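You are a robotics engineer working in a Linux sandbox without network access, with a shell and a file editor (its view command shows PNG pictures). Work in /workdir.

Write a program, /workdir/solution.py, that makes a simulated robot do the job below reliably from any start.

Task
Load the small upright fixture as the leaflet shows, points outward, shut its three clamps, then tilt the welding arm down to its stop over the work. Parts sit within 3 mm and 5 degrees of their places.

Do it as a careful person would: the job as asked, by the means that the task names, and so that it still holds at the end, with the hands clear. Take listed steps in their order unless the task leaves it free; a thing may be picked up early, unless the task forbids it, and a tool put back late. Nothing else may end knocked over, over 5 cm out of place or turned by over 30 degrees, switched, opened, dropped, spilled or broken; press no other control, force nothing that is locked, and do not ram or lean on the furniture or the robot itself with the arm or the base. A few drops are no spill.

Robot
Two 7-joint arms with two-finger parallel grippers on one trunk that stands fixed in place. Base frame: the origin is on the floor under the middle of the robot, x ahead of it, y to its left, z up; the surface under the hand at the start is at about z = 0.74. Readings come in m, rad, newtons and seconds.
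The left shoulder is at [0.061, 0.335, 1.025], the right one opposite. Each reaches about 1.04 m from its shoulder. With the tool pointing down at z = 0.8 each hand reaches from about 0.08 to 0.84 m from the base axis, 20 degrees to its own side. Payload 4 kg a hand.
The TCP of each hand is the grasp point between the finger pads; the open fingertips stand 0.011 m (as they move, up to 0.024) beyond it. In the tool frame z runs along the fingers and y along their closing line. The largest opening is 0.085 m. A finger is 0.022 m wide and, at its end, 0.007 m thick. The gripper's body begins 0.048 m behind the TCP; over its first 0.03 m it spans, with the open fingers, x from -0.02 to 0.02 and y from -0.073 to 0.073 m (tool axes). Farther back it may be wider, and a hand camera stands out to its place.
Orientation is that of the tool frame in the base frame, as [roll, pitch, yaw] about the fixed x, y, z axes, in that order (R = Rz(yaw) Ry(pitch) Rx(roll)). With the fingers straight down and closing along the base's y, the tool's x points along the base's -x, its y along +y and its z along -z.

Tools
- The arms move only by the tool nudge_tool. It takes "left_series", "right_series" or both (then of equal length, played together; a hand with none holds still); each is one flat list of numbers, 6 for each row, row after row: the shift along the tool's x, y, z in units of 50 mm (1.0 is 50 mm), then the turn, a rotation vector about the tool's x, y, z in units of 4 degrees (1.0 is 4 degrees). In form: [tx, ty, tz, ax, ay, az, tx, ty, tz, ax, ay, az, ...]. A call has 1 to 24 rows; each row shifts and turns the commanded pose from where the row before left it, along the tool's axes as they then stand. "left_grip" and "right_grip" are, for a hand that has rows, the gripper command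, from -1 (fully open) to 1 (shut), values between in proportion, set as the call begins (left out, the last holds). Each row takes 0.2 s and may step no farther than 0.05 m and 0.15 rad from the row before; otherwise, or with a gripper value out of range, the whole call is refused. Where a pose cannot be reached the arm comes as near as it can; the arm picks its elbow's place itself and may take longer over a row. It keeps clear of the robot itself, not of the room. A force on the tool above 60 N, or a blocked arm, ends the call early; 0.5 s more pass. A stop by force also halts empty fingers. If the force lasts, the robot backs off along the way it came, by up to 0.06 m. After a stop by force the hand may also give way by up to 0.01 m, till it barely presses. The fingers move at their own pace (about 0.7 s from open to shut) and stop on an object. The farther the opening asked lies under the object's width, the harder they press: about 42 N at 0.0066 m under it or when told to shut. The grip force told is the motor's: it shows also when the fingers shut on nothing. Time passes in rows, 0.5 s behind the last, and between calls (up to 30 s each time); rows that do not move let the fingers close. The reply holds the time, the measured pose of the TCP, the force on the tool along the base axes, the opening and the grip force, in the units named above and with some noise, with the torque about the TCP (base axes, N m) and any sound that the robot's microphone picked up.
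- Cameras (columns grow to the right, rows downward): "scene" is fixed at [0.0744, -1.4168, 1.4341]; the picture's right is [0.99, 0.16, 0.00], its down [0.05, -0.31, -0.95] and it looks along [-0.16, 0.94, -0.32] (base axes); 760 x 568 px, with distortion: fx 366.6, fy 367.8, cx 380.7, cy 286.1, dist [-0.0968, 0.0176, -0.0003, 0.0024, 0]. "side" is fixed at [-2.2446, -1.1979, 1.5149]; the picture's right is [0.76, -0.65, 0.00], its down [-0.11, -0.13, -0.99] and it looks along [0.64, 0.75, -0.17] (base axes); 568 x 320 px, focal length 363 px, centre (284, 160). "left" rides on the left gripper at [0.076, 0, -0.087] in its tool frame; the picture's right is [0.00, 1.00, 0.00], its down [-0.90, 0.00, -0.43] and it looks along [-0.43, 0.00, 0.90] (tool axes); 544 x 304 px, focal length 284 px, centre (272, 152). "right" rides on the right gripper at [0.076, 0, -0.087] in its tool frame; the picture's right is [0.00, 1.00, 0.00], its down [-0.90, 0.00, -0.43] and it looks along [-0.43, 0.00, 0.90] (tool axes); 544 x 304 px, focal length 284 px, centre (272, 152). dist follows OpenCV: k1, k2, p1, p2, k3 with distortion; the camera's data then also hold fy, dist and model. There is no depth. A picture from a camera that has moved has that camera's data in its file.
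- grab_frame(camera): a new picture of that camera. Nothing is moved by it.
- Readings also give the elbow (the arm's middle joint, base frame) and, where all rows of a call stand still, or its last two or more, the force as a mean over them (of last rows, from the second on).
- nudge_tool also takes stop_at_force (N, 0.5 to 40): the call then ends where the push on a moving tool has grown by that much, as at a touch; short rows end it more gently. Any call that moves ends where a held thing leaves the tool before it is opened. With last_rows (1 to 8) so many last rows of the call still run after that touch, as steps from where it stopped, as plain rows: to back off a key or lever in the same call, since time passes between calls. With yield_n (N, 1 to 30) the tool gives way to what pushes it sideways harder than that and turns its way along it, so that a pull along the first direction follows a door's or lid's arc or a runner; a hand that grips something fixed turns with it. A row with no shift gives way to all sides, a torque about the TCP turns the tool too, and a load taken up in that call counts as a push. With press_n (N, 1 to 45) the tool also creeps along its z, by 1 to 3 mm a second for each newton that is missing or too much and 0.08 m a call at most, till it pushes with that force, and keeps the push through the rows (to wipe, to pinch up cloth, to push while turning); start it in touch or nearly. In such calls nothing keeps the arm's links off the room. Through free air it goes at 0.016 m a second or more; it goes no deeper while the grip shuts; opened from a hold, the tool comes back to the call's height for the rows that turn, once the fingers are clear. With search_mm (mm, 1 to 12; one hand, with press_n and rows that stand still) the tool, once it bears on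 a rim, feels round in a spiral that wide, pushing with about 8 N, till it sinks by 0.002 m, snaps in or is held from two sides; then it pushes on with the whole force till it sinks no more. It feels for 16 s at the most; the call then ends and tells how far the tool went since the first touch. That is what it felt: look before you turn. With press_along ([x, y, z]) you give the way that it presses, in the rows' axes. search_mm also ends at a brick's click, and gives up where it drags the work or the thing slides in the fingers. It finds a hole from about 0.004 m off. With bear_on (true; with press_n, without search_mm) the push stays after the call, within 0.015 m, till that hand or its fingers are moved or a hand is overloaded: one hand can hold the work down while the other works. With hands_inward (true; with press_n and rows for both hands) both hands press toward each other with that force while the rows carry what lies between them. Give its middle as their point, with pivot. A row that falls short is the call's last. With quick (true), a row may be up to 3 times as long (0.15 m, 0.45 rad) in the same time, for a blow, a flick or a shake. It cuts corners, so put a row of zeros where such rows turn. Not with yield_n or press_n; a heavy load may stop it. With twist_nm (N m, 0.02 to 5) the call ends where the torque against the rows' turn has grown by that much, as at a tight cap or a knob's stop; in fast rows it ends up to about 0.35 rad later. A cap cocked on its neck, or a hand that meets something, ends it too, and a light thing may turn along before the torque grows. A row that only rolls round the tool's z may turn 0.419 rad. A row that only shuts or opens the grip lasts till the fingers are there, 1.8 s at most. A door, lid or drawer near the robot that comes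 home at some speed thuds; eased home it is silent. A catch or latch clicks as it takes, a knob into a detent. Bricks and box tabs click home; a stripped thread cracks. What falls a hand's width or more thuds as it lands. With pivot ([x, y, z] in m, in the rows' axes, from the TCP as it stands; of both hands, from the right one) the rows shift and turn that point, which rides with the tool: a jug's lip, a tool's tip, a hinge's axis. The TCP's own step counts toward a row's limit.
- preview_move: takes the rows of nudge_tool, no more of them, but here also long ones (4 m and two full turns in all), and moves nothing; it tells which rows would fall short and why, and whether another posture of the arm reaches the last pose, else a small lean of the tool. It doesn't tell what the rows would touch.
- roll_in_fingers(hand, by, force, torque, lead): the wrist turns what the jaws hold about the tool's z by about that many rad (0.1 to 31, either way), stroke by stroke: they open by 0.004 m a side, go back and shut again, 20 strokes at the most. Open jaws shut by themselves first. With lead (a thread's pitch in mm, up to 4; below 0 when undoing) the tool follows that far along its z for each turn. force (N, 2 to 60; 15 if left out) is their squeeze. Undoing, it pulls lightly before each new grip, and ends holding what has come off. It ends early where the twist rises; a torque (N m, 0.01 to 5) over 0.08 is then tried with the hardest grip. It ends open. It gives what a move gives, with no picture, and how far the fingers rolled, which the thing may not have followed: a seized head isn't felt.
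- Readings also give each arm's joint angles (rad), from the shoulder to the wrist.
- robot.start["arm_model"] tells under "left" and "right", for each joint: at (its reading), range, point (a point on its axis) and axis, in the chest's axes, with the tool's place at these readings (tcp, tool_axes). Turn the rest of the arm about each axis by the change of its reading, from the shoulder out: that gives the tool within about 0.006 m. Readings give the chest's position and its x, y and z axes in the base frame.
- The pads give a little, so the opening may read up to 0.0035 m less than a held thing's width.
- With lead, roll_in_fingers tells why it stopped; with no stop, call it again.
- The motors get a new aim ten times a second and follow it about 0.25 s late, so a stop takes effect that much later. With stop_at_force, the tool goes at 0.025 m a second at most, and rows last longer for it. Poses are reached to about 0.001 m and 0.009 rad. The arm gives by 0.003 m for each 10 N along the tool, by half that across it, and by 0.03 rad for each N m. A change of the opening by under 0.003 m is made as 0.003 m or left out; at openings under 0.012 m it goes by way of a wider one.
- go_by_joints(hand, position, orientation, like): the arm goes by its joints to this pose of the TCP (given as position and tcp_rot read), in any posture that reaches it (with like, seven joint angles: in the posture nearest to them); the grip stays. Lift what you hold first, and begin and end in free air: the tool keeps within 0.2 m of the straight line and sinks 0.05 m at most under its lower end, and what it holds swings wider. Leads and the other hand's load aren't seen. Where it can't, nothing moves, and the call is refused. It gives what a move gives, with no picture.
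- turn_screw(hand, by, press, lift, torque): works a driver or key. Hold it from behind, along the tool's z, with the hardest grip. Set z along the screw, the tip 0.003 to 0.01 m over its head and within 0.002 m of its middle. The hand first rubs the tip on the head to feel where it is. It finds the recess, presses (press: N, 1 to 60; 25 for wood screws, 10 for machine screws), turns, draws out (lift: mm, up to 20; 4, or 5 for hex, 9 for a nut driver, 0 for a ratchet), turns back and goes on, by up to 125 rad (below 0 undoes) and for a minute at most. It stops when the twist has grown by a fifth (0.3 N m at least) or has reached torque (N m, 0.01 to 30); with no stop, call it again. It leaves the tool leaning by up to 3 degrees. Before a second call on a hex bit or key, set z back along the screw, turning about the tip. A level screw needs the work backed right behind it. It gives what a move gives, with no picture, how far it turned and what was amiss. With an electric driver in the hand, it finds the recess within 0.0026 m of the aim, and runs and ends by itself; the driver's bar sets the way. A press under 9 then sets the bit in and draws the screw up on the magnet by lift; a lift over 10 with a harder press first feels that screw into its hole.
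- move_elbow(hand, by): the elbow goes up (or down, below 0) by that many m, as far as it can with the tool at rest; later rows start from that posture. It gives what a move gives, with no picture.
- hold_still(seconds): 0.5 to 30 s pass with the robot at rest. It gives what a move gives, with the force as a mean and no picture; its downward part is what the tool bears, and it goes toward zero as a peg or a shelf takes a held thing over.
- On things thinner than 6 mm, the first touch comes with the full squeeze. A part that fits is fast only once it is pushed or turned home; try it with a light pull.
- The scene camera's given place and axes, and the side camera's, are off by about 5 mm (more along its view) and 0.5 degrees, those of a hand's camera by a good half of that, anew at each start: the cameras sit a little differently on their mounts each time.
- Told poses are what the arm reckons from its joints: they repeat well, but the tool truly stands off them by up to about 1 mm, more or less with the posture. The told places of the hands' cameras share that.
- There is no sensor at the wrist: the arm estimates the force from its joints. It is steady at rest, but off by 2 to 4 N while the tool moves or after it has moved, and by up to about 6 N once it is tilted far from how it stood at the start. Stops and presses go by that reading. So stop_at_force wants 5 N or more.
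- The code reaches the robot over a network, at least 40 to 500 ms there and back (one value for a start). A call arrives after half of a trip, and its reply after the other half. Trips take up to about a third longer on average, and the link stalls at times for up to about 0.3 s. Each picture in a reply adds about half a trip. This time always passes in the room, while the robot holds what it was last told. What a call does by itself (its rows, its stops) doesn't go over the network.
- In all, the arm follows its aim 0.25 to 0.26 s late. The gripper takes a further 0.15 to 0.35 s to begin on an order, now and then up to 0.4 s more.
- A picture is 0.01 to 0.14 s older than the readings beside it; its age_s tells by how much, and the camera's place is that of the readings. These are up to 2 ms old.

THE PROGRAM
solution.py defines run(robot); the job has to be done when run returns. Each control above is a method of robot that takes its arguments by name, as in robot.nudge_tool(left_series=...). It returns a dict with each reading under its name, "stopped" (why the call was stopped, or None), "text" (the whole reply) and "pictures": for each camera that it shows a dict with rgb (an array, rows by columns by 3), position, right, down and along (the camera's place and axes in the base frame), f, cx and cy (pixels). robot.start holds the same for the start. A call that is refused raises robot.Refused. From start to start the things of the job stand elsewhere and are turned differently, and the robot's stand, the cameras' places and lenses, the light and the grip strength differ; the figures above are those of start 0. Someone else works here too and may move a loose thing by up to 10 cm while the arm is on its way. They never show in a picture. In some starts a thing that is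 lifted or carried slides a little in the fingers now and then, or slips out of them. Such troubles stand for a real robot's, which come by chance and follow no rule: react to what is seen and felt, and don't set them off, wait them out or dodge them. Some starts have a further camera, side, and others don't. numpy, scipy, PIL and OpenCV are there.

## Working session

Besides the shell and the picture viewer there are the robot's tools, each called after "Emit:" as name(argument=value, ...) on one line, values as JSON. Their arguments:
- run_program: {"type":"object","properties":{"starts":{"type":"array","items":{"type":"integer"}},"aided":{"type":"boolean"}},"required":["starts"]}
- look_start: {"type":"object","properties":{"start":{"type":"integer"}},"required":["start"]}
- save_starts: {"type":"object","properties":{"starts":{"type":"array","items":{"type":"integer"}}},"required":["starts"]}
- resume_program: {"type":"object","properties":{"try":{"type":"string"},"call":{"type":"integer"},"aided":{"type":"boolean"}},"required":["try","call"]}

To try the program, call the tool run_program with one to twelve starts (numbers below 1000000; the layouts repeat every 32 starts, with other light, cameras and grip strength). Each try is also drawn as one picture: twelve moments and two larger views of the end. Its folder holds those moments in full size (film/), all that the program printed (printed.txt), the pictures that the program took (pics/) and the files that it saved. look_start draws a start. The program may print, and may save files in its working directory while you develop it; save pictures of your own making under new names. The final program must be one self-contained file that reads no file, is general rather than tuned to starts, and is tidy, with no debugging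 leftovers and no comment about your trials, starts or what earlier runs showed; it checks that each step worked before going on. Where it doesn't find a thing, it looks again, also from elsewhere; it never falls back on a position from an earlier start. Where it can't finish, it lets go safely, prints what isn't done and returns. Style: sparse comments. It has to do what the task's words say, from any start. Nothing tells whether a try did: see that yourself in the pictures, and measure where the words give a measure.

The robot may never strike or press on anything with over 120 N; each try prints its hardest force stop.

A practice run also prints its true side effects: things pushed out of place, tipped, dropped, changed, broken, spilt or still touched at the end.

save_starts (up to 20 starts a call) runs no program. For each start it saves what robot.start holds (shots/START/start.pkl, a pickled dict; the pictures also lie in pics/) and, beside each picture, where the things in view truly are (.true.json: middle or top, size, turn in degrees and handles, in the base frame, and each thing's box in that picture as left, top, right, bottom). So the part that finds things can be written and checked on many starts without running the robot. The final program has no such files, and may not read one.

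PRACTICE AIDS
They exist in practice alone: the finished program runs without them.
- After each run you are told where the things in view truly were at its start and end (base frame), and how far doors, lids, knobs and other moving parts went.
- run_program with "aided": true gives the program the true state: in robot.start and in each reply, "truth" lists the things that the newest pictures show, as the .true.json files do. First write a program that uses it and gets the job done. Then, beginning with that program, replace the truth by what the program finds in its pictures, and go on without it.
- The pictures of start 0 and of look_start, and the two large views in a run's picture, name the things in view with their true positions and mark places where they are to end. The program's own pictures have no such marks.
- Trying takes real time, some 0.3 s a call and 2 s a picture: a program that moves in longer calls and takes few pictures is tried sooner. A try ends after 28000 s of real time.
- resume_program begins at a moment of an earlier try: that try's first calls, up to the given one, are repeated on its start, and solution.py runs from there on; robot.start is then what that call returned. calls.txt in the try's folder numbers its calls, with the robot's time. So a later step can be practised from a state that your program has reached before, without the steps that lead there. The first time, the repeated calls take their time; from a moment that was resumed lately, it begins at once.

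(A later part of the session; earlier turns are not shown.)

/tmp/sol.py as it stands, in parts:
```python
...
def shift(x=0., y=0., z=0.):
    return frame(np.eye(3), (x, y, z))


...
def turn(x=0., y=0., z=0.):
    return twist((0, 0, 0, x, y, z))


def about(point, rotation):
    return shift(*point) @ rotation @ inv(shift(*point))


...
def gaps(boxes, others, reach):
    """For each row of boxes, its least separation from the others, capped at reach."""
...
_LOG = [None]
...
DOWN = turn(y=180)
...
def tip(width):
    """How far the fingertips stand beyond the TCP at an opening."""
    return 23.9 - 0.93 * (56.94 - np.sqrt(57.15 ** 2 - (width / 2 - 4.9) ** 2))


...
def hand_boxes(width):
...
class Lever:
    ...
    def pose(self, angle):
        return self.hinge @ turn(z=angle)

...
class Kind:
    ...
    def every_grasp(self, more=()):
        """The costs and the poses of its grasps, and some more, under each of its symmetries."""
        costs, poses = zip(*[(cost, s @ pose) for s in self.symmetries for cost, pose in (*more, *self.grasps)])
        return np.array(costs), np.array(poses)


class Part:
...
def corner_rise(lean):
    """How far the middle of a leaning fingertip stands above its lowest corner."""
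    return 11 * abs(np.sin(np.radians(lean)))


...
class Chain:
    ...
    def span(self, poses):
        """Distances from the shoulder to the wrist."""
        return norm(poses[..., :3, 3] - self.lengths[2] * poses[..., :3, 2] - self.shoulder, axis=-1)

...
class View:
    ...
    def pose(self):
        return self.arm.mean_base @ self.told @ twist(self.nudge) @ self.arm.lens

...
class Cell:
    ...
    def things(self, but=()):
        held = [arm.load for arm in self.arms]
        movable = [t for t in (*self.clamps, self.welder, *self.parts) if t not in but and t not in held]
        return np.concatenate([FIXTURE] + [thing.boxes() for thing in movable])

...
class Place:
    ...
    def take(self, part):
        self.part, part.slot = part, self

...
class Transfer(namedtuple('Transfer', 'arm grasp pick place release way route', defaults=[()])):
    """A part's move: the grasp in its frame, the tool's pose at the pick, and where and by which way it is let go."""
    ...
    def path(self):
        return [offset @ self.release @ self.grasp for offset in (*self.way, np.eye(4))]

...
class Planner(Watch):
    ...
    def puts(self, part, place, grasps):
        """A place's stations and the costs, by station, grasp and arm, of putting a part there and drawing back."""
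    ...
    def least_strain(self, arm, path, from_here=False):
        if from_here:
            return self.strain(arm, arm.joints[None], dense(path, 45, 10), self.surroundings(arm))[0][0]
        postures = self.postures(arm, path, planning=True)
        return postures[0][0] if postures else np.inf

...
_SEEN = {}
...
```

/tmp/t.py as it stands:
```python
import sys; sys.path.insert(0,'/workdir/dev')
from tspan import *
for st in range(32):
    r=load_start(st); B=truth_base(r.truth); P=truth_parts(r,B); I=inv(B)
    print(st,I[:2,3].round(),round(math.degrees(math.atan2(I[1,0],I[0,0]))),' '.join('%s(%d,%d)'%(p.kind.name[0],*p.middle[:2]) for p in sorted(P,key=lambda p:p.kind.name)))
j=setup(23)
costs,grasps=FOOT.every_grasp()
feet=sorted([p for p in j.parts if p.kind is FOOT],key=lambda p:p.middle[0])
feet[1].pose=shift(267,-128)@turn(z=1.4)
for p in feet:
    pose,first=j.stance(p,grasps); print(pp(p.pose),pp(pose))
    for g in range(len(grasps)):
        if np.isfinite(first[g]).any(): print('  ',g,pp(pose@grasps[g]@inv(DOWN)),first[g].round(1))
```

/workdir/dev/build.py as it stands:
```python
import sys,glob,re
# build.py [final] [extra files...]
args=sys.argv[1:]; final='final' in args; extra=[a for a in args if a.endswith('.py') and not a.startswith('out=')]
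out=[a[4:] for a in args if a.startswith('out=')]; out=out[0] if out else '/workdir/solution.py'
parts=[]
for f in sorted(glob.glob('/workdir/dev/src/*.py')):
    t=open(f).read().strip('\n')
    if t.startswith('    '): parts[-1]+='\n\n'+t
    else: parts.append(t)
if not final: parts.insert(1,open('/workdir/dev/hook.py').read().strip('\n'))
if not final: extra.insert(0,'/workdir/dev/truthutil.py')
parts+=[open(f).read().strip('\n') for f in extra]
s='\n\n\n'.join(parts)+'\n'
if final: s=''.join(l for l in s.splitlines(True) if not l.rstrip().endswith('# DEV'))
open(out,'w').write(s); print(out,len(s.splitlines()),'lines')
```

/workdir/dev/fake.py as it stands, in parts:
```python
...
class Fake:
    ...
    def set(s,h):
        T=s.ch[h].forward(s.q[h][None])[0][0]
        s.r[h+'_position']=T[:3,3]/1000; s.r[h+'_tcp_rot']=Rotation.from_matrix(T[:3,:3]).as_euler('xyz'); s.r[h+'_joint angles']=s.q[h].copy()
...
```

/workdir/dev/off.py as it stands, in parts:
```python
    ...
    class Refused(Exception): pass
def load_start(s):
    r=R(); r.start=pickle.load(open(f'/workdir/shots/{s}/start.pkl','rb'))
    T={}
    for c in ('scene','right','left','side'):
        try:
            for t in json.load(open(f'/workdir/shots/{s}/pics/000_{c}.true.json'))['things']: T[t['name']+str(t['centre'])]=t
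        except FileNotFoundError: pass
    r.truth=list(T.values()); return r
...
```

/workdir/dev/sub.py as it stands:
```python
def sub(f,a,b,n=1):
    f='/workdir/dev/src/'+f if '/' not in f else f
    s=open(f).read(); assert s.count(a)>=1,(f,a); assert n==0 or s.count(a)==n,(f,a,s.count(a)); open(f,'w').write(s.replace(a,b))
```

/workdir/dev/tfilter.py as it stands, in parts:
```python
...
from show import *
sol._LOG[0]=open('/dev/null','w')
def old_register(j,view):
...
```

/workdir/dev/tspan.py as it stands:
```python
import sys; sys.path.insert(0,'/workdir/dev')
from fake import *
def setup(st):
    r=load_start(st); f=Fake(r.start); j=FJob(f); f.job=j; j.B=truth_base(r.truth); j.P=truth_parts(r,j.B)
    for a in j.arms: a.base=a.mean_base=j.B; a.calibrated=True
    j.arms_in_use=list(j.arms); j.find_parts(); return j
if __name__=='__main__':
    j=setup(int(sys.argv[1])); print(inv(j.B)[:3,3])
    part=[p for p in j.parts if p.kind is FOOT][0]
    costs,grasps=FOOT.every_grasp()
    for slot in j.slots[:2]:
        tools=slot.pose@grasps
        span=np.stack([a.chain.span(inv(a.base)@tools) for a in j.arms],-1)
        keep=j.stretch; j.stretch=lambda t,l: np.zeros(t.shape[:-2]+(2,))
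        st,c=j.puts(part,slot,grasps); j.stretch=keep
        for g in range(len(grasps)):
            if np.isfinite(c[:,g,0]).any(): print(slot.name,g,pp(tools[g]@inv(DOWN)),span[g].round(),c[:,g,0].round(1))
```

```bash
cd /workdir; cat dev/truthutil.py; cat dev/hook.py
```

```text
_SEEN = {}
def truth_base(truth):
    T = {t['name']: t for t in truth}
    _SEEN.update({k: t for k, t in T.items() if k not in _SEEN}); T = _SEEN
    if 'middle fixture clamp lever' not in T or 'welding arm' not in T: return np.eye(4)
    m, w = T['middle fixture clamp lever'], T['welding arm']
    yaw = np.degrees(np.arctan2(m['axis'][1], m['axis'][0])) - 90
    yaw = 15 * round(yaw / 15) if abs(yaw - 15 * round(yaw / 15)) < 1 else yaw
    R = turn(z=yaw)
    o = (np.array(m['pivot']) * 1000 - carry(R, (-74, 0, 87)) + np.array(w['pivot']) * 1000 - carry(R, (125, 8, 85))) / 2
    return inv(shift(*o) @ R)
def lever_now(cell):
    return {t['name'][:6]: t['now'] for t in cell.arms[0].readings.get('truth', []) if 'now' in t and 'plunger' not in t['name']}
KINDS = {'spigot foot': FOOT, 'pointed upright': UPRIGHT, 'short cross tube': CROSS}
def truth_err(part, truth, B):
    c = [(norm(carry(B, np.array(t['centre']) * 1000) - part.middle), t) for t in truth if KINDS.get(t['name']) is part.kind]
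    if not c: return None
    t = min(c, key=lambda i: i[0])[1]
    d = part.middle - carry(B, np.array(t['centre']) * 1000)
    P = inv(B) @ part.pose
    if part.kind is UPRIGHT and t['tilt'] > 45: a = (np.degrees(np.arctan2(P[1, 2], P[0, 2])) - t['yaw'] - 90 + 180) % 360 - 180
    elif part.kind is CROSS: a = (np.degrees(np.arctan2(P[1, 1], P[0, 1])) - t['yaw'] + 90) % 180 - 90
    else: a = (np.degrees(np.arctan2(P[1, 0], P[0, 0])) - t['yaw'] + 45) % 90 - 45
    return np.r_[d, a, t['tilt']]
import pickle as _pickle, time as _time
np.set_printoptions(precision=2, suppress=True, linewidth=200, legacy='1.25')
_LOG = [None]
_SHOTS = []
_T0 = _time.process_time()
_N = [0]
def log(*a, **k):
    if _LOG[0] is None:
        _LOG[0] = open('log.txt', 'w')
    print(*a, **k, file=_LOG[0], flush=True)
def pp(T):
    return '%s %s' % (np.round(T[:3, 3], 1), np.round(np.degrees(roll_pitch_yaw(T)), 1))
def log_call(arm, control, arguments, reply):
    _N[0] += 1
    if reply.get('truth'): truth_base(reply['truth'])
    extra = [l for l in reply['text'].split('\n') if l.strip() and not l.startswith(('left_', 'right_', 'time', 'chest', 'left joints', 'right joints', 'truth'))]
    a = {k: (len(v) // 6 if k.endswith('series') else v) for k, v in arguments.items() if k not in ('position', 'orientation', 'like')}
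    if control == 'grab_frame':
        log('   #%d grab %s' % (_N[0], arm.name)); return
    log('   #%d t=%.0f cpu=%.0f %s %s -> %s w=%.1f F=%s' % (_N[0], reply.get('time', 0), _time.process_time() - _T0, control[:5], a, pp(arm.tool @ inv(DOWN)), arm.width, arm.force), (reply['stopped'] or '')[:90], load_err(arm), str(extra)[:300] if extra else '')
def keep_shot(cell, view):
    arm = view.arm
    _SHOTS.append(dict(hand=arm.name, pic=arm.readings['pictures'][arm.name], truth=arm.readings.get('truth'), tag=getattr(cell, 'tag', ''), call=_N[0],
        last={k: v for k, v in arm.readings.items() if k not in ('pictures', 'truth', 'arm_model')}, base=arm.mean_base, lens=arm.lens, wood=arm.wood,
        load=None if arm.load not in cell.parts else cell.parts.index(arm.load), hold=arm.hold, parts=[(p.kind.name, p.pose, p.slot is not None) for p in cell.parts],
        levers=[l.angle for l in (*cell.clamps, cell.welder)]))
    log('   shot', len(_SHOTS) - 1, getattr(cell, 'tag', ''))
def save_shots(robot):
    _pickle.dump((robot.start, _SHOTS), open('shots.pkl', 'wb'))
def log_truth(cell, part):
    truth = cell.arms[0].readings.get('truth')
    if not truth: return ''
    e = truth_err(part, truth, truth_base(cell.robot.start['truth']))
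    return 'ERR %s' % (None if e is None else np.round(e, 1))
def load_err(arm):
    truth = arm.readings.get('truth')
    if not truth or arm.load is None: return ''
    e = truth_err(arm.load, truth, truth_base(arm.robot.start['truth']))
    return 'LOAD %s' % (None if e is None else np.round(e, 1))
```

```bash
cd /workdir; export OMP_NUM_THREADS=1 OPENBLAS_NUM_THREADS=1; python - <<'EOF'
import sys; sys.path.insert(0,'/workdir/dev')
from sub import sub
sub('/workdir/dev/off.py',"def load_start(s):\n","def load_start(s):\n    sol._SEEN.clear()\n")
EOF
timeout 300 python /tmp/t.py
```

```text
0 [385. -95.] 0 c(-75,-84) f(-97,-224) f(151,-229) u(-11,228) u(-4,285)
1 [385. -95.] 0 c(-102,107) f(-34,-251) f(171,-126) u(-27,209) u(-19,286)
2 [ 535. -395.] 0 c(-105,3) f(123,-77) f(-42,-223) u(89,208) u(15,281)
3 [435. -45.] 0 c(-111,41) f(-81,-207) f(143,-170) u(-36,207) u(9,286)
4 [385. -45.] 0 c(115,178) f(221,-109) f(-84,-218) u(-23,224) u(-13,290)
5 [485. -95.] 0 c(-104,84) f(-108,-155) f(190,-225) u(12,223) u(-45,310)
6 [485.   5.] 0 c(-98,92) f(137,-163) f(-100,-105) u(-5,210) u(-32,314)
7 [385. -45.] 0 c(-103,134) f(-121,24) f(-85,-81) u(-36,240) u(10,305)
8 [523. -92.] -45 c(-115,0) f(-101,-236) f(59,-211) u(-30,221) u(106,304)
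9 [585. -45.] 0 c(-70,80) f(1,-242) f(-114,-44) u(109,176) u(15,287)
10 [535. -45.] 0 c(-90,-69) f(184,-124) f(-22,-233) u(17,234) u(-44,312)
11 [385. -45.] 0 c(-102,76) f(106,-94) f(114,-227) u(5,224) u(81,314)
12 [435.   5.] 0 c(-93,124) f(-99,-137) f(38,-244) u(76,217) u(-13,315)
13 [435. -45.] 0 c(-94,128) f(-110,-79) f(-61,-215) u(69,224) u(31,279)
14 [485. -45.] 0 c(-91,-206) f(25,-231) f(180,-63) u(58,222) u(79,301)
15 [ 435. -145.] 0 c(-109,52) f(-105,-107) f(-89,-218) u(-13,216) u(64,313)
16 [485. -45.] 0 c(-111,78) f(-44,-217) f(131,-192) u(84,198) u(31,289)
17 [535. -45.] 0 c(-125,95) f(-106,-192) f(151,-241) u(8,205) u(94,290)
18 [ 585. -345.] 0 c(-102,5) f(110,-199) f(-108,-188) u(20,211) u(17,308)
19 [535. -95.] 0 c(-113,-26) f(-104,-153) f(111,-218) u(-31,215) u(30,301)
20 [585. -45.] 0 c(-87,84) f(164,-200) f(-100,-242) u(-30,237) u(-18,295)
21 [485. -95.] 0 c(-111,55) f(-59,-232) f(98,-215) u(-20,221) u(-44,285)
22 [585. -45.] 0 c(-106,85) f(-101,-193) f(64,-222) u(30,217) u(20,292)
23 [ 485. -345.] 0 c(-111,34) f(89,-127) f(177,-140) u(25,204) u(-29,315)
24 [435.   5.] 0 c(-102,106) f(-54,-241) f(173,-179) u(-11,230) u(-9,294)
25 [535.  55.] 0 c(-99,120) f(133,-210) f(-99,-51) u(84,222) u(7,292)
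26 [385. -45.] 0 c(-136,45) f(-95,-77) f(111,-98) u(60,197) u(69,323)
27 [0. 0.] 0 c(523,-49) f(550,-327) f(678,-336) u(672,107) u(634,223)
28 [435. -45.] 0 c(-97,81) f(155,-172) f(-47,-213) u(20,223) u(-43,324)
29 [535. -95.] 0 c(-99,93) f(124,-104) f(-87,-221) u(-27,219) u(-9,312)
30 [435. -45.] 0 c(-93,114) f(-28,-225) f(-96,-84) u(-48,228) u(-24,305)
31 [385.  55.] 0 c(-132,102) f(-96,-90) f(-32,-234) u(5,235) u(-30,308)
[  89. -127.    0.] [-0. -0. 24.] [  89. -127.    0.] [-0. -0. 24.]
   4 [  98.5 -122.8   32.2] [ 0. 40. 24.] [0.8 inf]
   5 [  96.9 -123.5   32.9] [ 0. 32. 24.] [0.4 inf]
   21 [  91.5 -132.7   33.1] [ -0. -22. 114.] [0.3 inf]
   31 [  91.9 -125.7   32.4] [   0.  -11. -156.] [0.3 inf]
   32 [  94.7 -124.5   33.1] [   0.  -22. -156.] [0.2 inf]
   35 [  93.9 -138.    30.6] [ -0.  50. -66.] [ 1. inf]
   36 [  93.6 -137.3   31.5] [ -0.  45. -66.] [0.8 inf]
   37 [  93.2 -136.5   32.2] [ -0.  40. -66.] [0.6 inf]
   38 [  92.5 -134.9   32.9] [ -0.  32. -66.] [0.3 inf]
   39 [  91.5 -132.7   33.1] [ -0.  22. -66.] [0.5 inf]
[ 267. -128.    0.] [-0.  -0.   1.4] [ 267. -128.    0.] [-0.  -0.   1.4]
   25 [ 255.7 -128.3   31.5] [  -0.    45.  -178.6] [0.4 inf]
   26 [ 256.6 -128.3   32.2] [  -0.    40.  -178.6] [2.3 inf]
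```

```bash
cd /workdir; export OMP_NUM_THREADS=1 OPENBLAS_NUM_THREADS=1; cat > dev/tgrid.py <<'EOF'
# which slots / levers can be served for which places of the fixture
import sys; sys.path.insert(0,'/workdir/dev')
from tspan import *
sol._LOG[0]=open('/dev/null','w')
def slot_cost(j,slot,part,most=14):
    costs,grasps=slot.kind.every_grasp(); st,c=j.puts(part,slot,grasps); c=c+costs[:,None]; best=np.inf; who='-'
    for a in range(2):
        ca=c[...,a]; seen=set(); n=0
        for k in np.argsort(ca.ravel()):
            s,g=divmod(k,len(grasps))
            if ca[s,g]>=best or n>most: break
            n+=1; t=Transfer(j.arms[a],grasps[g],None,*st[s]); v=ca[s,g]+j.least_strain(t.arm,t.path)
            if v<best: best,who=v,'rl'[a]
    return best,who
class Stop(Exception): pass
def lever_cost(j,lever):
    def tr(arm,path,then=()): raise Stop(j.least_strain(arm,path),arm.name[0])
    j.travel=tr; j.failures=[]
    try: (j.tilt if lever is j.welder else j.shut)(lever)
    except Stop as s: return s.args
    except NoWay: return np.inf,'-'
def cell(x,y,yaw,which):
    j=setup(16); j.B=inv(shift(x,y,740)@turn(z=yaw))
    for a in j.arms: a.base=a.mean_base=j.B
    P=j.parts; j.parts=[]; out=[]
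    for k,slot in enumerate(j.slots):
        p=Part(slot.kind,slot.pose)
        if k in which: out.append(slot_cost(j,slot,p))
        j.parts.append(p); slot.take(p)
    for k,l in enumerate((*j.clamps,j.welder)):
        if k+5 in which: out.append(lever_cost(j,l))
        l.angle=l.travel
    return out
if __name__=='__main__':
    which=[int(c) for c in sys.argv[1]]; yaw=float(sys.argv[2])
    xs=range(335,700,50); print('     ',*('%-*d'%(3*len(which)+1,x) for x in xs))
    for y in range(205,-520,-50):
        print('%5d'%y,*(''.join('%s%s '%(w,'%d'%min(9,v) if np.isfinite(v) else '-') for v,w in cell(x,y,yaw,which))+'|' for x in xs),flush=True)
EOF
(timeout 560 python dev/tgrid.py 0123 0 > /tmp/g1.txt 2>&1 &) ; timeout 560 python dev/tgrid.py 45678 0 > /tmp/g2.txt 2>&1; cat /tmp/g1.txt /tmp/g2.txt
```

```text
      335           385           435           485           535           585           635           685          
  205 r3 -- l0 r1 | r2 -- l0 l1 | r2 r3 l0 l1 | r2 r2 l0 l0 | r2 r2 l0 l0 | r2 r2 l0 l1 | l2 r2 l0 l0 | l2 l2 l1 l1 |
  155 -- -- l0 r1 | r3 r3 l0 l1 | r2 r2 l0 l1 | r2 r2 l0 l0 | r2 r2 l0 l0 | r2 r2 l0 l0 | l2 r2 l0 l0 | l2 l2 l1 l0 |
  105 -- r2 l0 r0 | r3 r2 l0 r0 | r2 r2 l0 l0 | r2 r2 l0 l0 | l2 r2 l0 l0 | l2 r2 l0 l0 | l2 r2 l1 l0 | l2 l2 l1 l1 |
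   55 -- r3 l0 l0 | l3 r2 l0 l0 | l2 r2 l0 l0 | l2 r2 l0 l0 | l2 r2 l0 l0 | l2 r2 r0 l0 | l2 r2 r1 l0 | l2 l2 r1 l1 |
    5 -- -- l0 l0 | l3 r3 l0 l0 | l2 r2 l0 l0 | l2 r2 l0 l0 | l2 r2 r0 l0 | l2 r2 r0 l0 | l2 l2 r0 l0 | l2 l2 r1 l1 |
  -45 l3 -- l0 l0 | l2 r3 l0 l0 | l2 r2 r0 l0 | l2 r2 r0 l0 | l2 r2 r0 l0 | l2 l2 r0 l0 | l2 l2 r0 l1 | r2 l2 r1 l1 |
  -95 l2 -- l0 l0 | l2 l3 r0 l0 | l2 l2 r0 l0 | l2 l2 r0 l0 | l2 l2 r0 l0 | l2 l2 r0 r0 | l2 l2 r0 l1 | r2 l2 r1 r1 |
 -145 -- -- l0 l0 | l3 l3 r1 l0 | l2 l2 r0 l0 | l2 l2 r0 l0 | l2 l2 r0 r0 | l2 l2 r0 r0 | l2 l2 r0 r0 | r2 l2 r1 r1 |
 -195 -- l4 l1 l0 | -- l2 r1 l0 | l3 l2 r0 r0 | l2 l2 r0 r0 | l2 l2 r0 r0 | l2 l2 r0 r0 | l2 l2 r0 r0 | r2 l2 r1 r1 |
 -245 -- l2 r2 l0 | -- l2 r1 r0 | l3 l2 r1 l0 | l2 l2 r1 r0 | l2 l2 r1 r0 | l3 l2 r0 r0 | r3 l2 r1 r0 | r2 r2 r1 r1 |
 -295 -- l3 r2 l0 | -- l2 r1 r1 | l7 l2 r1 r0 | -- l2 r1 r0 | -- l2 r1 r0 | r4 l2 r1 r0 | r3 l2 r1 r0 | r2 r2 r1 r1 |
 -345 -- -- r2 l1 | -- -- r1 r1 | -- l3 r1 r0 | -- l2 r1 r0 | -- l2 r1 r0 | r4 l2 r1 r0 | r3 l2 r1 r0 | r2 r2 r1 r1 |
 -395 -- -- r1 r2 | -- -- r1 r1 | -- l3 r1 r1 | -- l2 r1 r1 | r5 l2 r1 r1 | r3 l3 r1 r0 | r2 r3 r1 r0 | r2 r2 r1 r1 |
 -445 -- -- r1 r2 | -- -- r1 r1 | -- l5 r1 r1 | -- -- r1 r1 | r3 -- r1 r1 | r2 r4 r1 r1 | r2 r3 r1 r1 | r2 r2 r1 r1 |
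 -495 -- -- r1 r2 | -- -- r1 r1 | r4 -- r1 r1 | r3 -- r1 r1 | r2 -- r1 r1 | r2 r4 r1 r1 | r2 r3 r1 r1 | r1 r2 r1 r1 |
      335              385              435              485              535              585              635              685             
  205 r2 -- l0 r0 r0 | r2 l2 l0 r0 r0 | r2 l1 l0 r0 l0 | r2 l0 l0 r0 l0 | r2 l0 l0 l0 l0 | l2 l0 l0 l0 l0 | l2 l0 l0 l0 l0 | l2 l0 l0 l0 l0 |
  155 r2 -- l0 r0 l0 | r2 r1 l0 r0 r0 | r2 l1 l0 r0 l0 | r2 l1 l0 r0 l0 | r2 l0 l0 l0 l0 | r2 l0 l0 l0 l0 | l2 l0 l0 l0 l0 | l2 l0 l0 l0 l0 |
  105 r2 r0 l0 r0 r0 | r2 r0 l0 r0 l0 | r2 r0 l0 r0 l0 | r2 r0 l0 l0 l0 | r2 l0 l0 l0 l0 | l2 l0 l0 l0 l0 | l2 l0 l0 l0 l0 | l2 l0 l0 l0 l0 |
   55 l2 r0 l0 r0 l0 | r2 r0 l0 r0 l0 | r2 r0 l0 l0 l0 | r2 r0 l0 l0 l0 | r2 r0 l0 l0 l0 | l2 r0 l0 l0 l0 | l2 l0 l0 l0 l0 | l2 l0 l0 l0 l0 |
    5 l2 r0 l0 l0 l0 | l2 r0 l0 l0 l0 | r2 r0 l0 l0 l0 | l2 r0 l0 l0 l0 | l2 r0 l0 l0 l0 | l2 r0 l0 l0 l0 | l2 r0 l0 l0 l0 | l2 l0 l0 l0 l0 |
  -45 r2 r0 l0 l0 r0 | l2 r0 l0 l0 r0 | l2 r0 l0 l0 r0 | l2 r0 l0 l0 r0 | l2 r0 l0 l0 l0 | l2 r0 l0 l0 r0 | l2 r0 r0 l0 l0 | l2 r0 r0 l0 r0 |
  -95 l2 r0 l0 l0 r0 | l2 r0 l0 l0 l0 | l2 r0 l0 l0 r0 | l2 r0 l0 l0 r0 | l2 r0 l0 r0 r0 | l2 r0 r0 r0 r0 | r2 r0 r0 r0 r0 | r2 r0 r0 r0 r0 |
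 -145 l2 r0 l1 l0 l0 | l2 r0 l0 l0 r0 | l2 r0 l1 l0 r0 | l2 r0 r0 l0 r0 | l2 r0 r0 r0 r0 | l2 r0 r0 r0 r0 | r2 r0 r0 r0 r0 | r2 r0 r0 r0 r0 |
 -195 l2 r0 -- l0 r0 | l2 r0 r2 l0 l0 | l2 r0 r1 l0 r0 | l2 r0 r0 l0 r0 | l2 r0 r0 r0 r0 | l2 r0 r0 r0 r0 | r2 r0 r0 r0 r0 | r2 r0 r0 r0 r0 |
 -245 l2 l0 -- l0 r1 | l2 r0 r2 l0 r0 | l2 r0 r1 l0 r0 | l2 r0 r1 l0 r0 | l2 r0 r0 r0 r0 | l2 r0 r0 r0 r0 | r2 r0 r0 r0 r0 | r2 r0 r0 r0 r0 |
 -295 l2 l0 r3 l0 r1 | l2 l0 r1 l0 r1 | l2 r0 r1 l0 r0 | l2 r0 r0 r0 r0 | l2 r0 r0 r0 r0 | r2 r0 r0 r0 r0 | r2 r0 r0 r0 r0 | r2 r0 r0 r0 r0 |
 -345 l2 l0 r2 -- r1 | l2 l0 r1 r2 r1 | l2 r0 r0 r1 r1 | r3 r0 r0 r0 r0 | r2 r0 r0 r0 r0 | r2 r0 r0 r0 r0 | r2 r0 r0 r0 r0 | r2 r0 r0 r0 r0 |
 -395 l3 l0 r1 -- r1 | r5 l0 r0 r1 r0 | r3 l0 r0 r1 r1 | r2 r0 r0 r0 r0 | r2 r0 r0 r0 r1 | r2 r0 r0 r0 r0 | r2 r0 r0 r0 r0 | r2 r0 r0 r0 r0 |
 -445 r5 -- r0 -- r1 | r4 l0 r0 r1 r1 | r3 r1 r0 r0 r1 | r2 r0 r0 r0 r1 | r2 r0 r0 r0 r0 | r2 r0 r0 r0 r0 | r2 r0 r0 r0 r1 | r2 r0 r0 r0 r0 |
 -495 r4 -- r0 r1 r1 | r3 r2 r0 r1 r1 | r2 r1 r0 r0 r0 | r2 r0 r0 r0 r1 | r2 r0 r0 r0 r0 | r2 r0 r0 r0 r1 | r2 r0 r0 r0 r0 | r2 r0 r0 r0 r0 |
```

```bash
cd /workdir; export OMP_NUM_THREADS=1 OPENBLAS_NUM_THREADS=1; cat > /tmp/t.py <<'EOF'
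import sys; sys.path.insert(0,'/workdir/dev')
from tspan import *
j=setup(23); a=j.arms[0]
obs=j.things(j.parts); slot=j.slots[0]; side=-1
def gr(lean,dx=0): return shift(lean/8-dx,0,6.8+corner_rise(lean))@turn(y=-lean)@DOWN@shift(z=-tip(18.4))
top=obs[obs[:,2,3]>40]
# map: for hand lean and foot position -> gap of the hand
for y in (0,-1):
  for z in (0,5,8,12):
    print('y',y,'z',z)
    for lean in (8,12,16,20,22,25,28,32):
        g=gr(22); row=[]
        for x in (0,-10,-20,-30,-40,-50,-60,-70):
            T=shift(x,y,z)@about(slot.pose[:3,3],turn(y=22-lean))@slot.pose@g
            row.append('%5.1f/%d'%(gaps((T@hand_boxes(24))[None],top,20)[0],a.chain.span(inv(a.base)@T)))
        print('   ',lean,*row)
EOF
timeout 300 python /tmp/t.py
```

```text
y 0 z 0
    8 -16.2/402 -12.8/392  -8.7/383  -3.3/373   2.1/364   2.1/354   2.1/345   2.1/336
    12 -12.8/379 -10.3/369  -4.9/360   2.1/350   2.1/341   2.1/331   2.1/322   7.8/313
    16 -11.6/355  -6.2/346   2.1/336   2.1/327   2.1/318   2.1/308   5.8/299  12.1/290
    20  -6.2/332   2.1/323   2.1/313   2.1/304   2.1/295   3.8/285   9.8/276  13.6/267
    22  -3.0/321   2.1/311   2.1/302   2.1/293   2.1/283   5.7/274  11.6/265  13.6/256
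    25   2.1/304   2.1/294   2.1/285   2.1/276   3.2/266   8.4/257  11.7/248  13.5/239
    28   2.1/287   2.1/278   2.1/268   3.2/259   5.3/250  10.9/241  11.1/232  13.5/223
    32   2.1/266   2.1/256   3.2/247   3.2/238   8.4/229   9.5/220  10.9/211  13.6/202
y 0 z 5
    8 -15.4/403 -12.1/393  -8.7/384  -3.3/375   0.4/365  -0.3/356   0.4/346   2.1/337
    12 -11.8/380 -10.3/370  -4.9/361   1.1/351  -0.4/342  -0.4/333   2.1/323   8.3/314
    16 -11.6/356  -6.2/347   2.1/338   0.0/328   0.0/319   2.0/310   6.3/300  13.4/291
    20  -6.2/333   2.1/324   1.3/315   1.0/305   2.1/296   4.4/287  11.1/278  13.7/268
    22  -3.0/322   2.1/312   1.7/303   1.7/294   2.1/285   7.0/275  12.9/266  13.7/257
    25   2.1/305   2.1/295   2.1/286   2.1/277   3.9/268   9.6/258  13.7/249  13.7/240
    28   2.1/288   2.1/279   2.1/269   2.1/260   6.5/251  12.0/242  13.6/233  13.7/224
    32   2.1/266   2.1/257   2.1/248   4.2/239   9.5/230  12.3/220  13.1/211  13.7/203
y 0 z 8
    8 -15.4/404 -11.6/394  -8.7/385  -3.3/375  -2.4/366  -3.3/356  -1.4/347   2.1/338
    12 -11.2/380 -10.3/371  -4.9/362  -1.5/352  -3.4/343  -3.3/333   0.5/324   7.7/315
    16 -11.6/357  -6.2/348  -0.3/338  -2.5/329  -3.0/320  -0.8/310   5.5/301  13.7/292
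    20  -6.2/334   1.4/325  -1.2/315  -2.0/306   0.0/297   3.4/288  11.8/278  13.7/269
    22  -3.0/322   0.9/313  -1.3/304  -1.3/295   1.3/285   6.9/276  13.6/267  13.7/258
    25   2.1/305   0.5/296  -0.0/287   2.0/278   3.4/268  10.3/259  13.7/250  13.7/241
    28   2.1/289   1.5/279   1.5/270   2.1/261   7.2/252  12.7/243  13.7/234  13.7/225
    32   2.1/267   2.1/258   2.1/248   4.8/239  10.2/230  13.7/221  13.7/212  13.7/203
y 0 z 12
    8 -16.0/405 -11.1/395  -8.7/386  -4.8/376  -6.1/367  -7.3/358  -5.3/348   1.9/339
    12 -10.3/381 -10.3/372  -4.9/363  -5.0/353  -6.8/344  -5.9/335  -0.8/325   7.0/316
    16 -11.6/358  -6.2/349  -3.7/339  -5.9/330  -7.0/321  -3.2/312   4.5/302  13.4/293
    20  -6.2/335  -1.9/326  -4.6/316  -6.0/307  -4.0/298   2.2/289  11.0/280  15.1/270
    22  -3.0/323  -2.3/314  -4.8/305  -5.3/296  -1.6/286   5.5/277  14.0/268  14.8/259
    25   0.4/306  -2.8/297  -4.0/288  -2.0/279   2.1/269  10.4/260  13.7/251  14.4/242
    28  -0.3/290  -2.5/280  -2.5/271   1.1/262   6.9/253  13.6/244  13.7/235  14.1/226
    32   0.1/268   0.1/258   2.1/249   5.5/240  11.1/231  13.7/222  13.7/213  13.9/204
y -1 z 0
    8 -16.2/402 -12.8/393  -8.7/383  -3.3/374   1.1/364   1.1/355   1.1/345   1.5/336
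    12 -12.8/379 -10.3/369  -4.9/360   1.1/350   1.1/341   1.1/332   1.1/322   8.5/313
    16 -11.6/356  -5.2/346   1.1/337   1.1/327   1.1/318   1.1/309   6.5/299  12.8/290
    20  -5.2/332   1.1/323   1.1/314   1.1/304   1.1/295   4.6/286  10.6/277  14.5/267
    22  -3.0/321   1.1/312   1.1/302   1.1/293   1.1/284   6.5/274  12.4/265  14.4/256
    25   1.1/304   1.1/295   1.1/285   1.1/276   4.2/267   9.2/258  12.6/249  14.4/239
    28   1.1/287   1.1/278   1.1/269   3.5/260   6.1/250  11.7/241  12.0/232  14.4/223
    32   1.1/266   1.1/257   3.2/247   4.2/238   9.2/229  10.4/220  11.8/211  14.5/202
y -1 z 5
    8 -16.1/403 -12.1/394  -8.7/384  -3.3/375   0.1/365  -0.3/356   0.1/347   1.1/337
    12 -11.8/380 -10.3/370  -4.9/361   0.6/352  -0.4/342  -0.4/333   1.1/324   8.0/314
    16 -11.6/357  -5.2/347   1.1/338   0.0/329   0.0/319   1.1/310   5.9/301  14.1/292
    20  -5.2/334   1.1/324   1.0/315   1.0/306   1.1/296   4.0/287  11.8/278  14.7/269
    22  -3.0/322   1.1/313   1.1/303   1.1/294   1.1/285   7.6/276  13.6/267  14.7/257
    25   1.1/305   1.1/296   1.1/286   1.1/277   4.3/268  10.4/259  14.7/250  14.7/241
    28   1.1/288   1.1/279   1.1/270   1.3/261   7.3/251  12.8/242  14.4/233  14.7/224
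    32   1.1/267   1.1/257   1.1/248   5.0/239  10.4/230  13.2/221  13.9/212  14.7/203
y -1 z 8
    8 -15.4/404 -11.6/394  -8.7/385  -3.3/375  -2.7/366  -3.3/357  -1.7/347   1.1/338
    12 -11.2/381 -10.3/371  -4.9/362  -2.0/352  -3.4/343  -3.4/334   0.3/324   7.4/315
    16 -11.6/357  -5.2/348  -0.8/339  -3.0/329  -3.0/320  -1.0/311   5.1/302  14.1/292
    20  -5.2/334   0.9/325  -1.7/316  -2.0/306   0.0/297   3.1/288  11.9/279  14.7/270
    22  -3.0/323   0.4/313  -1.3/304  -1.3/295   1.0/286   6.5/276  14.4/267  14.7/258
    25   1.1/306   0.0/296  -0.0/287   1.1/278   3.1/269  11.1/260  14.7/250  14.7/242
    28   1.1/289   1.1/280   1.1/270   1.1/261   8.0/252  13.5/243  14.7/234  14.7/225
    32   1.1/267   1.1/258   1.1/249   5.7/240  11.0/230  14.7/221  14.7/213  14.7/204
y -1 z 12
    8 -16.0/405 -11.1/395  -8.7/386  -5.1/377  -6.4/367  -7.3/358  -5.3/348   1.1/339
    12 -10.3/382 -10.3/372  -4.9/363  -5.5/353  -7.3/344  -6.1/335  -0.8/326   6.6/316
    16 -11.6/358  -5.2/349  -4.2/340  -6.4/330  -7.0/321  -3.2/312   4.1/303  13.1/294
    20  -5.2/335  -2.4/326  -5.1/317  -6.0/307  -4.0/298   1.8/289  10.6/280  15.1/271
    22  -3.0/324  -2.8/314  -5.3/305  -5.3/296  -1.7/287   5.1/278  13.8/268  14.8/259
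    25  -0.1/307  -3.3/297  -4.0/288  -2.0/279   1.5/270  10.0/261  14.7/252  14.7/243
    28  -0.8/290  -2.5/281  -2.5/271   0.9/262   6.6/253  14.4/244  14.7/235  14.7/226
    32   0.1/268   0.1/259   1.1/250   5.2/240  11.9/231  14.7/222  14.7/213  14.7/205
```

```bash
cd /workdir; ls; ls dev dev/src; wc -l dev/src/*.py; cp dev/final_v7.py solution.py; md5sum solution.py dev/final_v7.py
```

```text
dev
pics
runs
shots
solution.py
start0
dev:
base0.py
base1.py
bases.py
build.py
carve.py
fake.py
fakeall.sh
final_v7.py
fingfit.py
fit0.py
fix.pkl
fix2.pkl
fixfit.py
heights.py
hook.py
kin0.py
lay.py
lg.sh
lint.py
loads.py
mont.py
off.py
partfit.py
puts.py
shots.py
show.py
slips.py
src
src_v1
src_v2
src_v3
src_v4
src_v5
src_v6
src_v7
sub.py
t1.py
t2.py
t3.py
t4.py
t5.py
t6.py
t7.py
t8.py
tastray.py
tcal.py
tconfirm.py
tdrop.py
tend.py
tfilter.py
tgraze.py
tgrid.py
thold.py
thold2.py
tinsp.py
tjoint.py
tloc.py
tmitre.py
tpad.py
tpad2.py
tplan.py
tpush.py
treg.py
treloc.py
tri.py
troute.py
truthutil.py
tslip.py
tspan.py
tsurvey.py
ttube.py
ttube2.py
ttube3.py
tways.py
zoom.py

dev/src:
10_geom.py
20_model.py
25_parts.py
30_arm.py
40_see.py
50_plan.py
60_watch.py
65_look.py
70_handle.py
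80_job.py
   178 dev/src/10_geom.py
   105 dev/src/20_model.py
   140 dev/src/25_parts.py
   226 dev/src/30_arm.py
   251 dev/src/40_see.py
   341 dev/src/50_plan.py
   205 dev/src/60_watch.py
   236 dev/src/65_look.py
   452 dev/src/70_handle.py
   221 dev/src/80_job.py
  2355 total
c2d91a6abf21184d1f9e11e37cdbbc13  solution.py
c2d91a6abf21184d1f9e11e37cdbbc13  dev/final_v7.py
```

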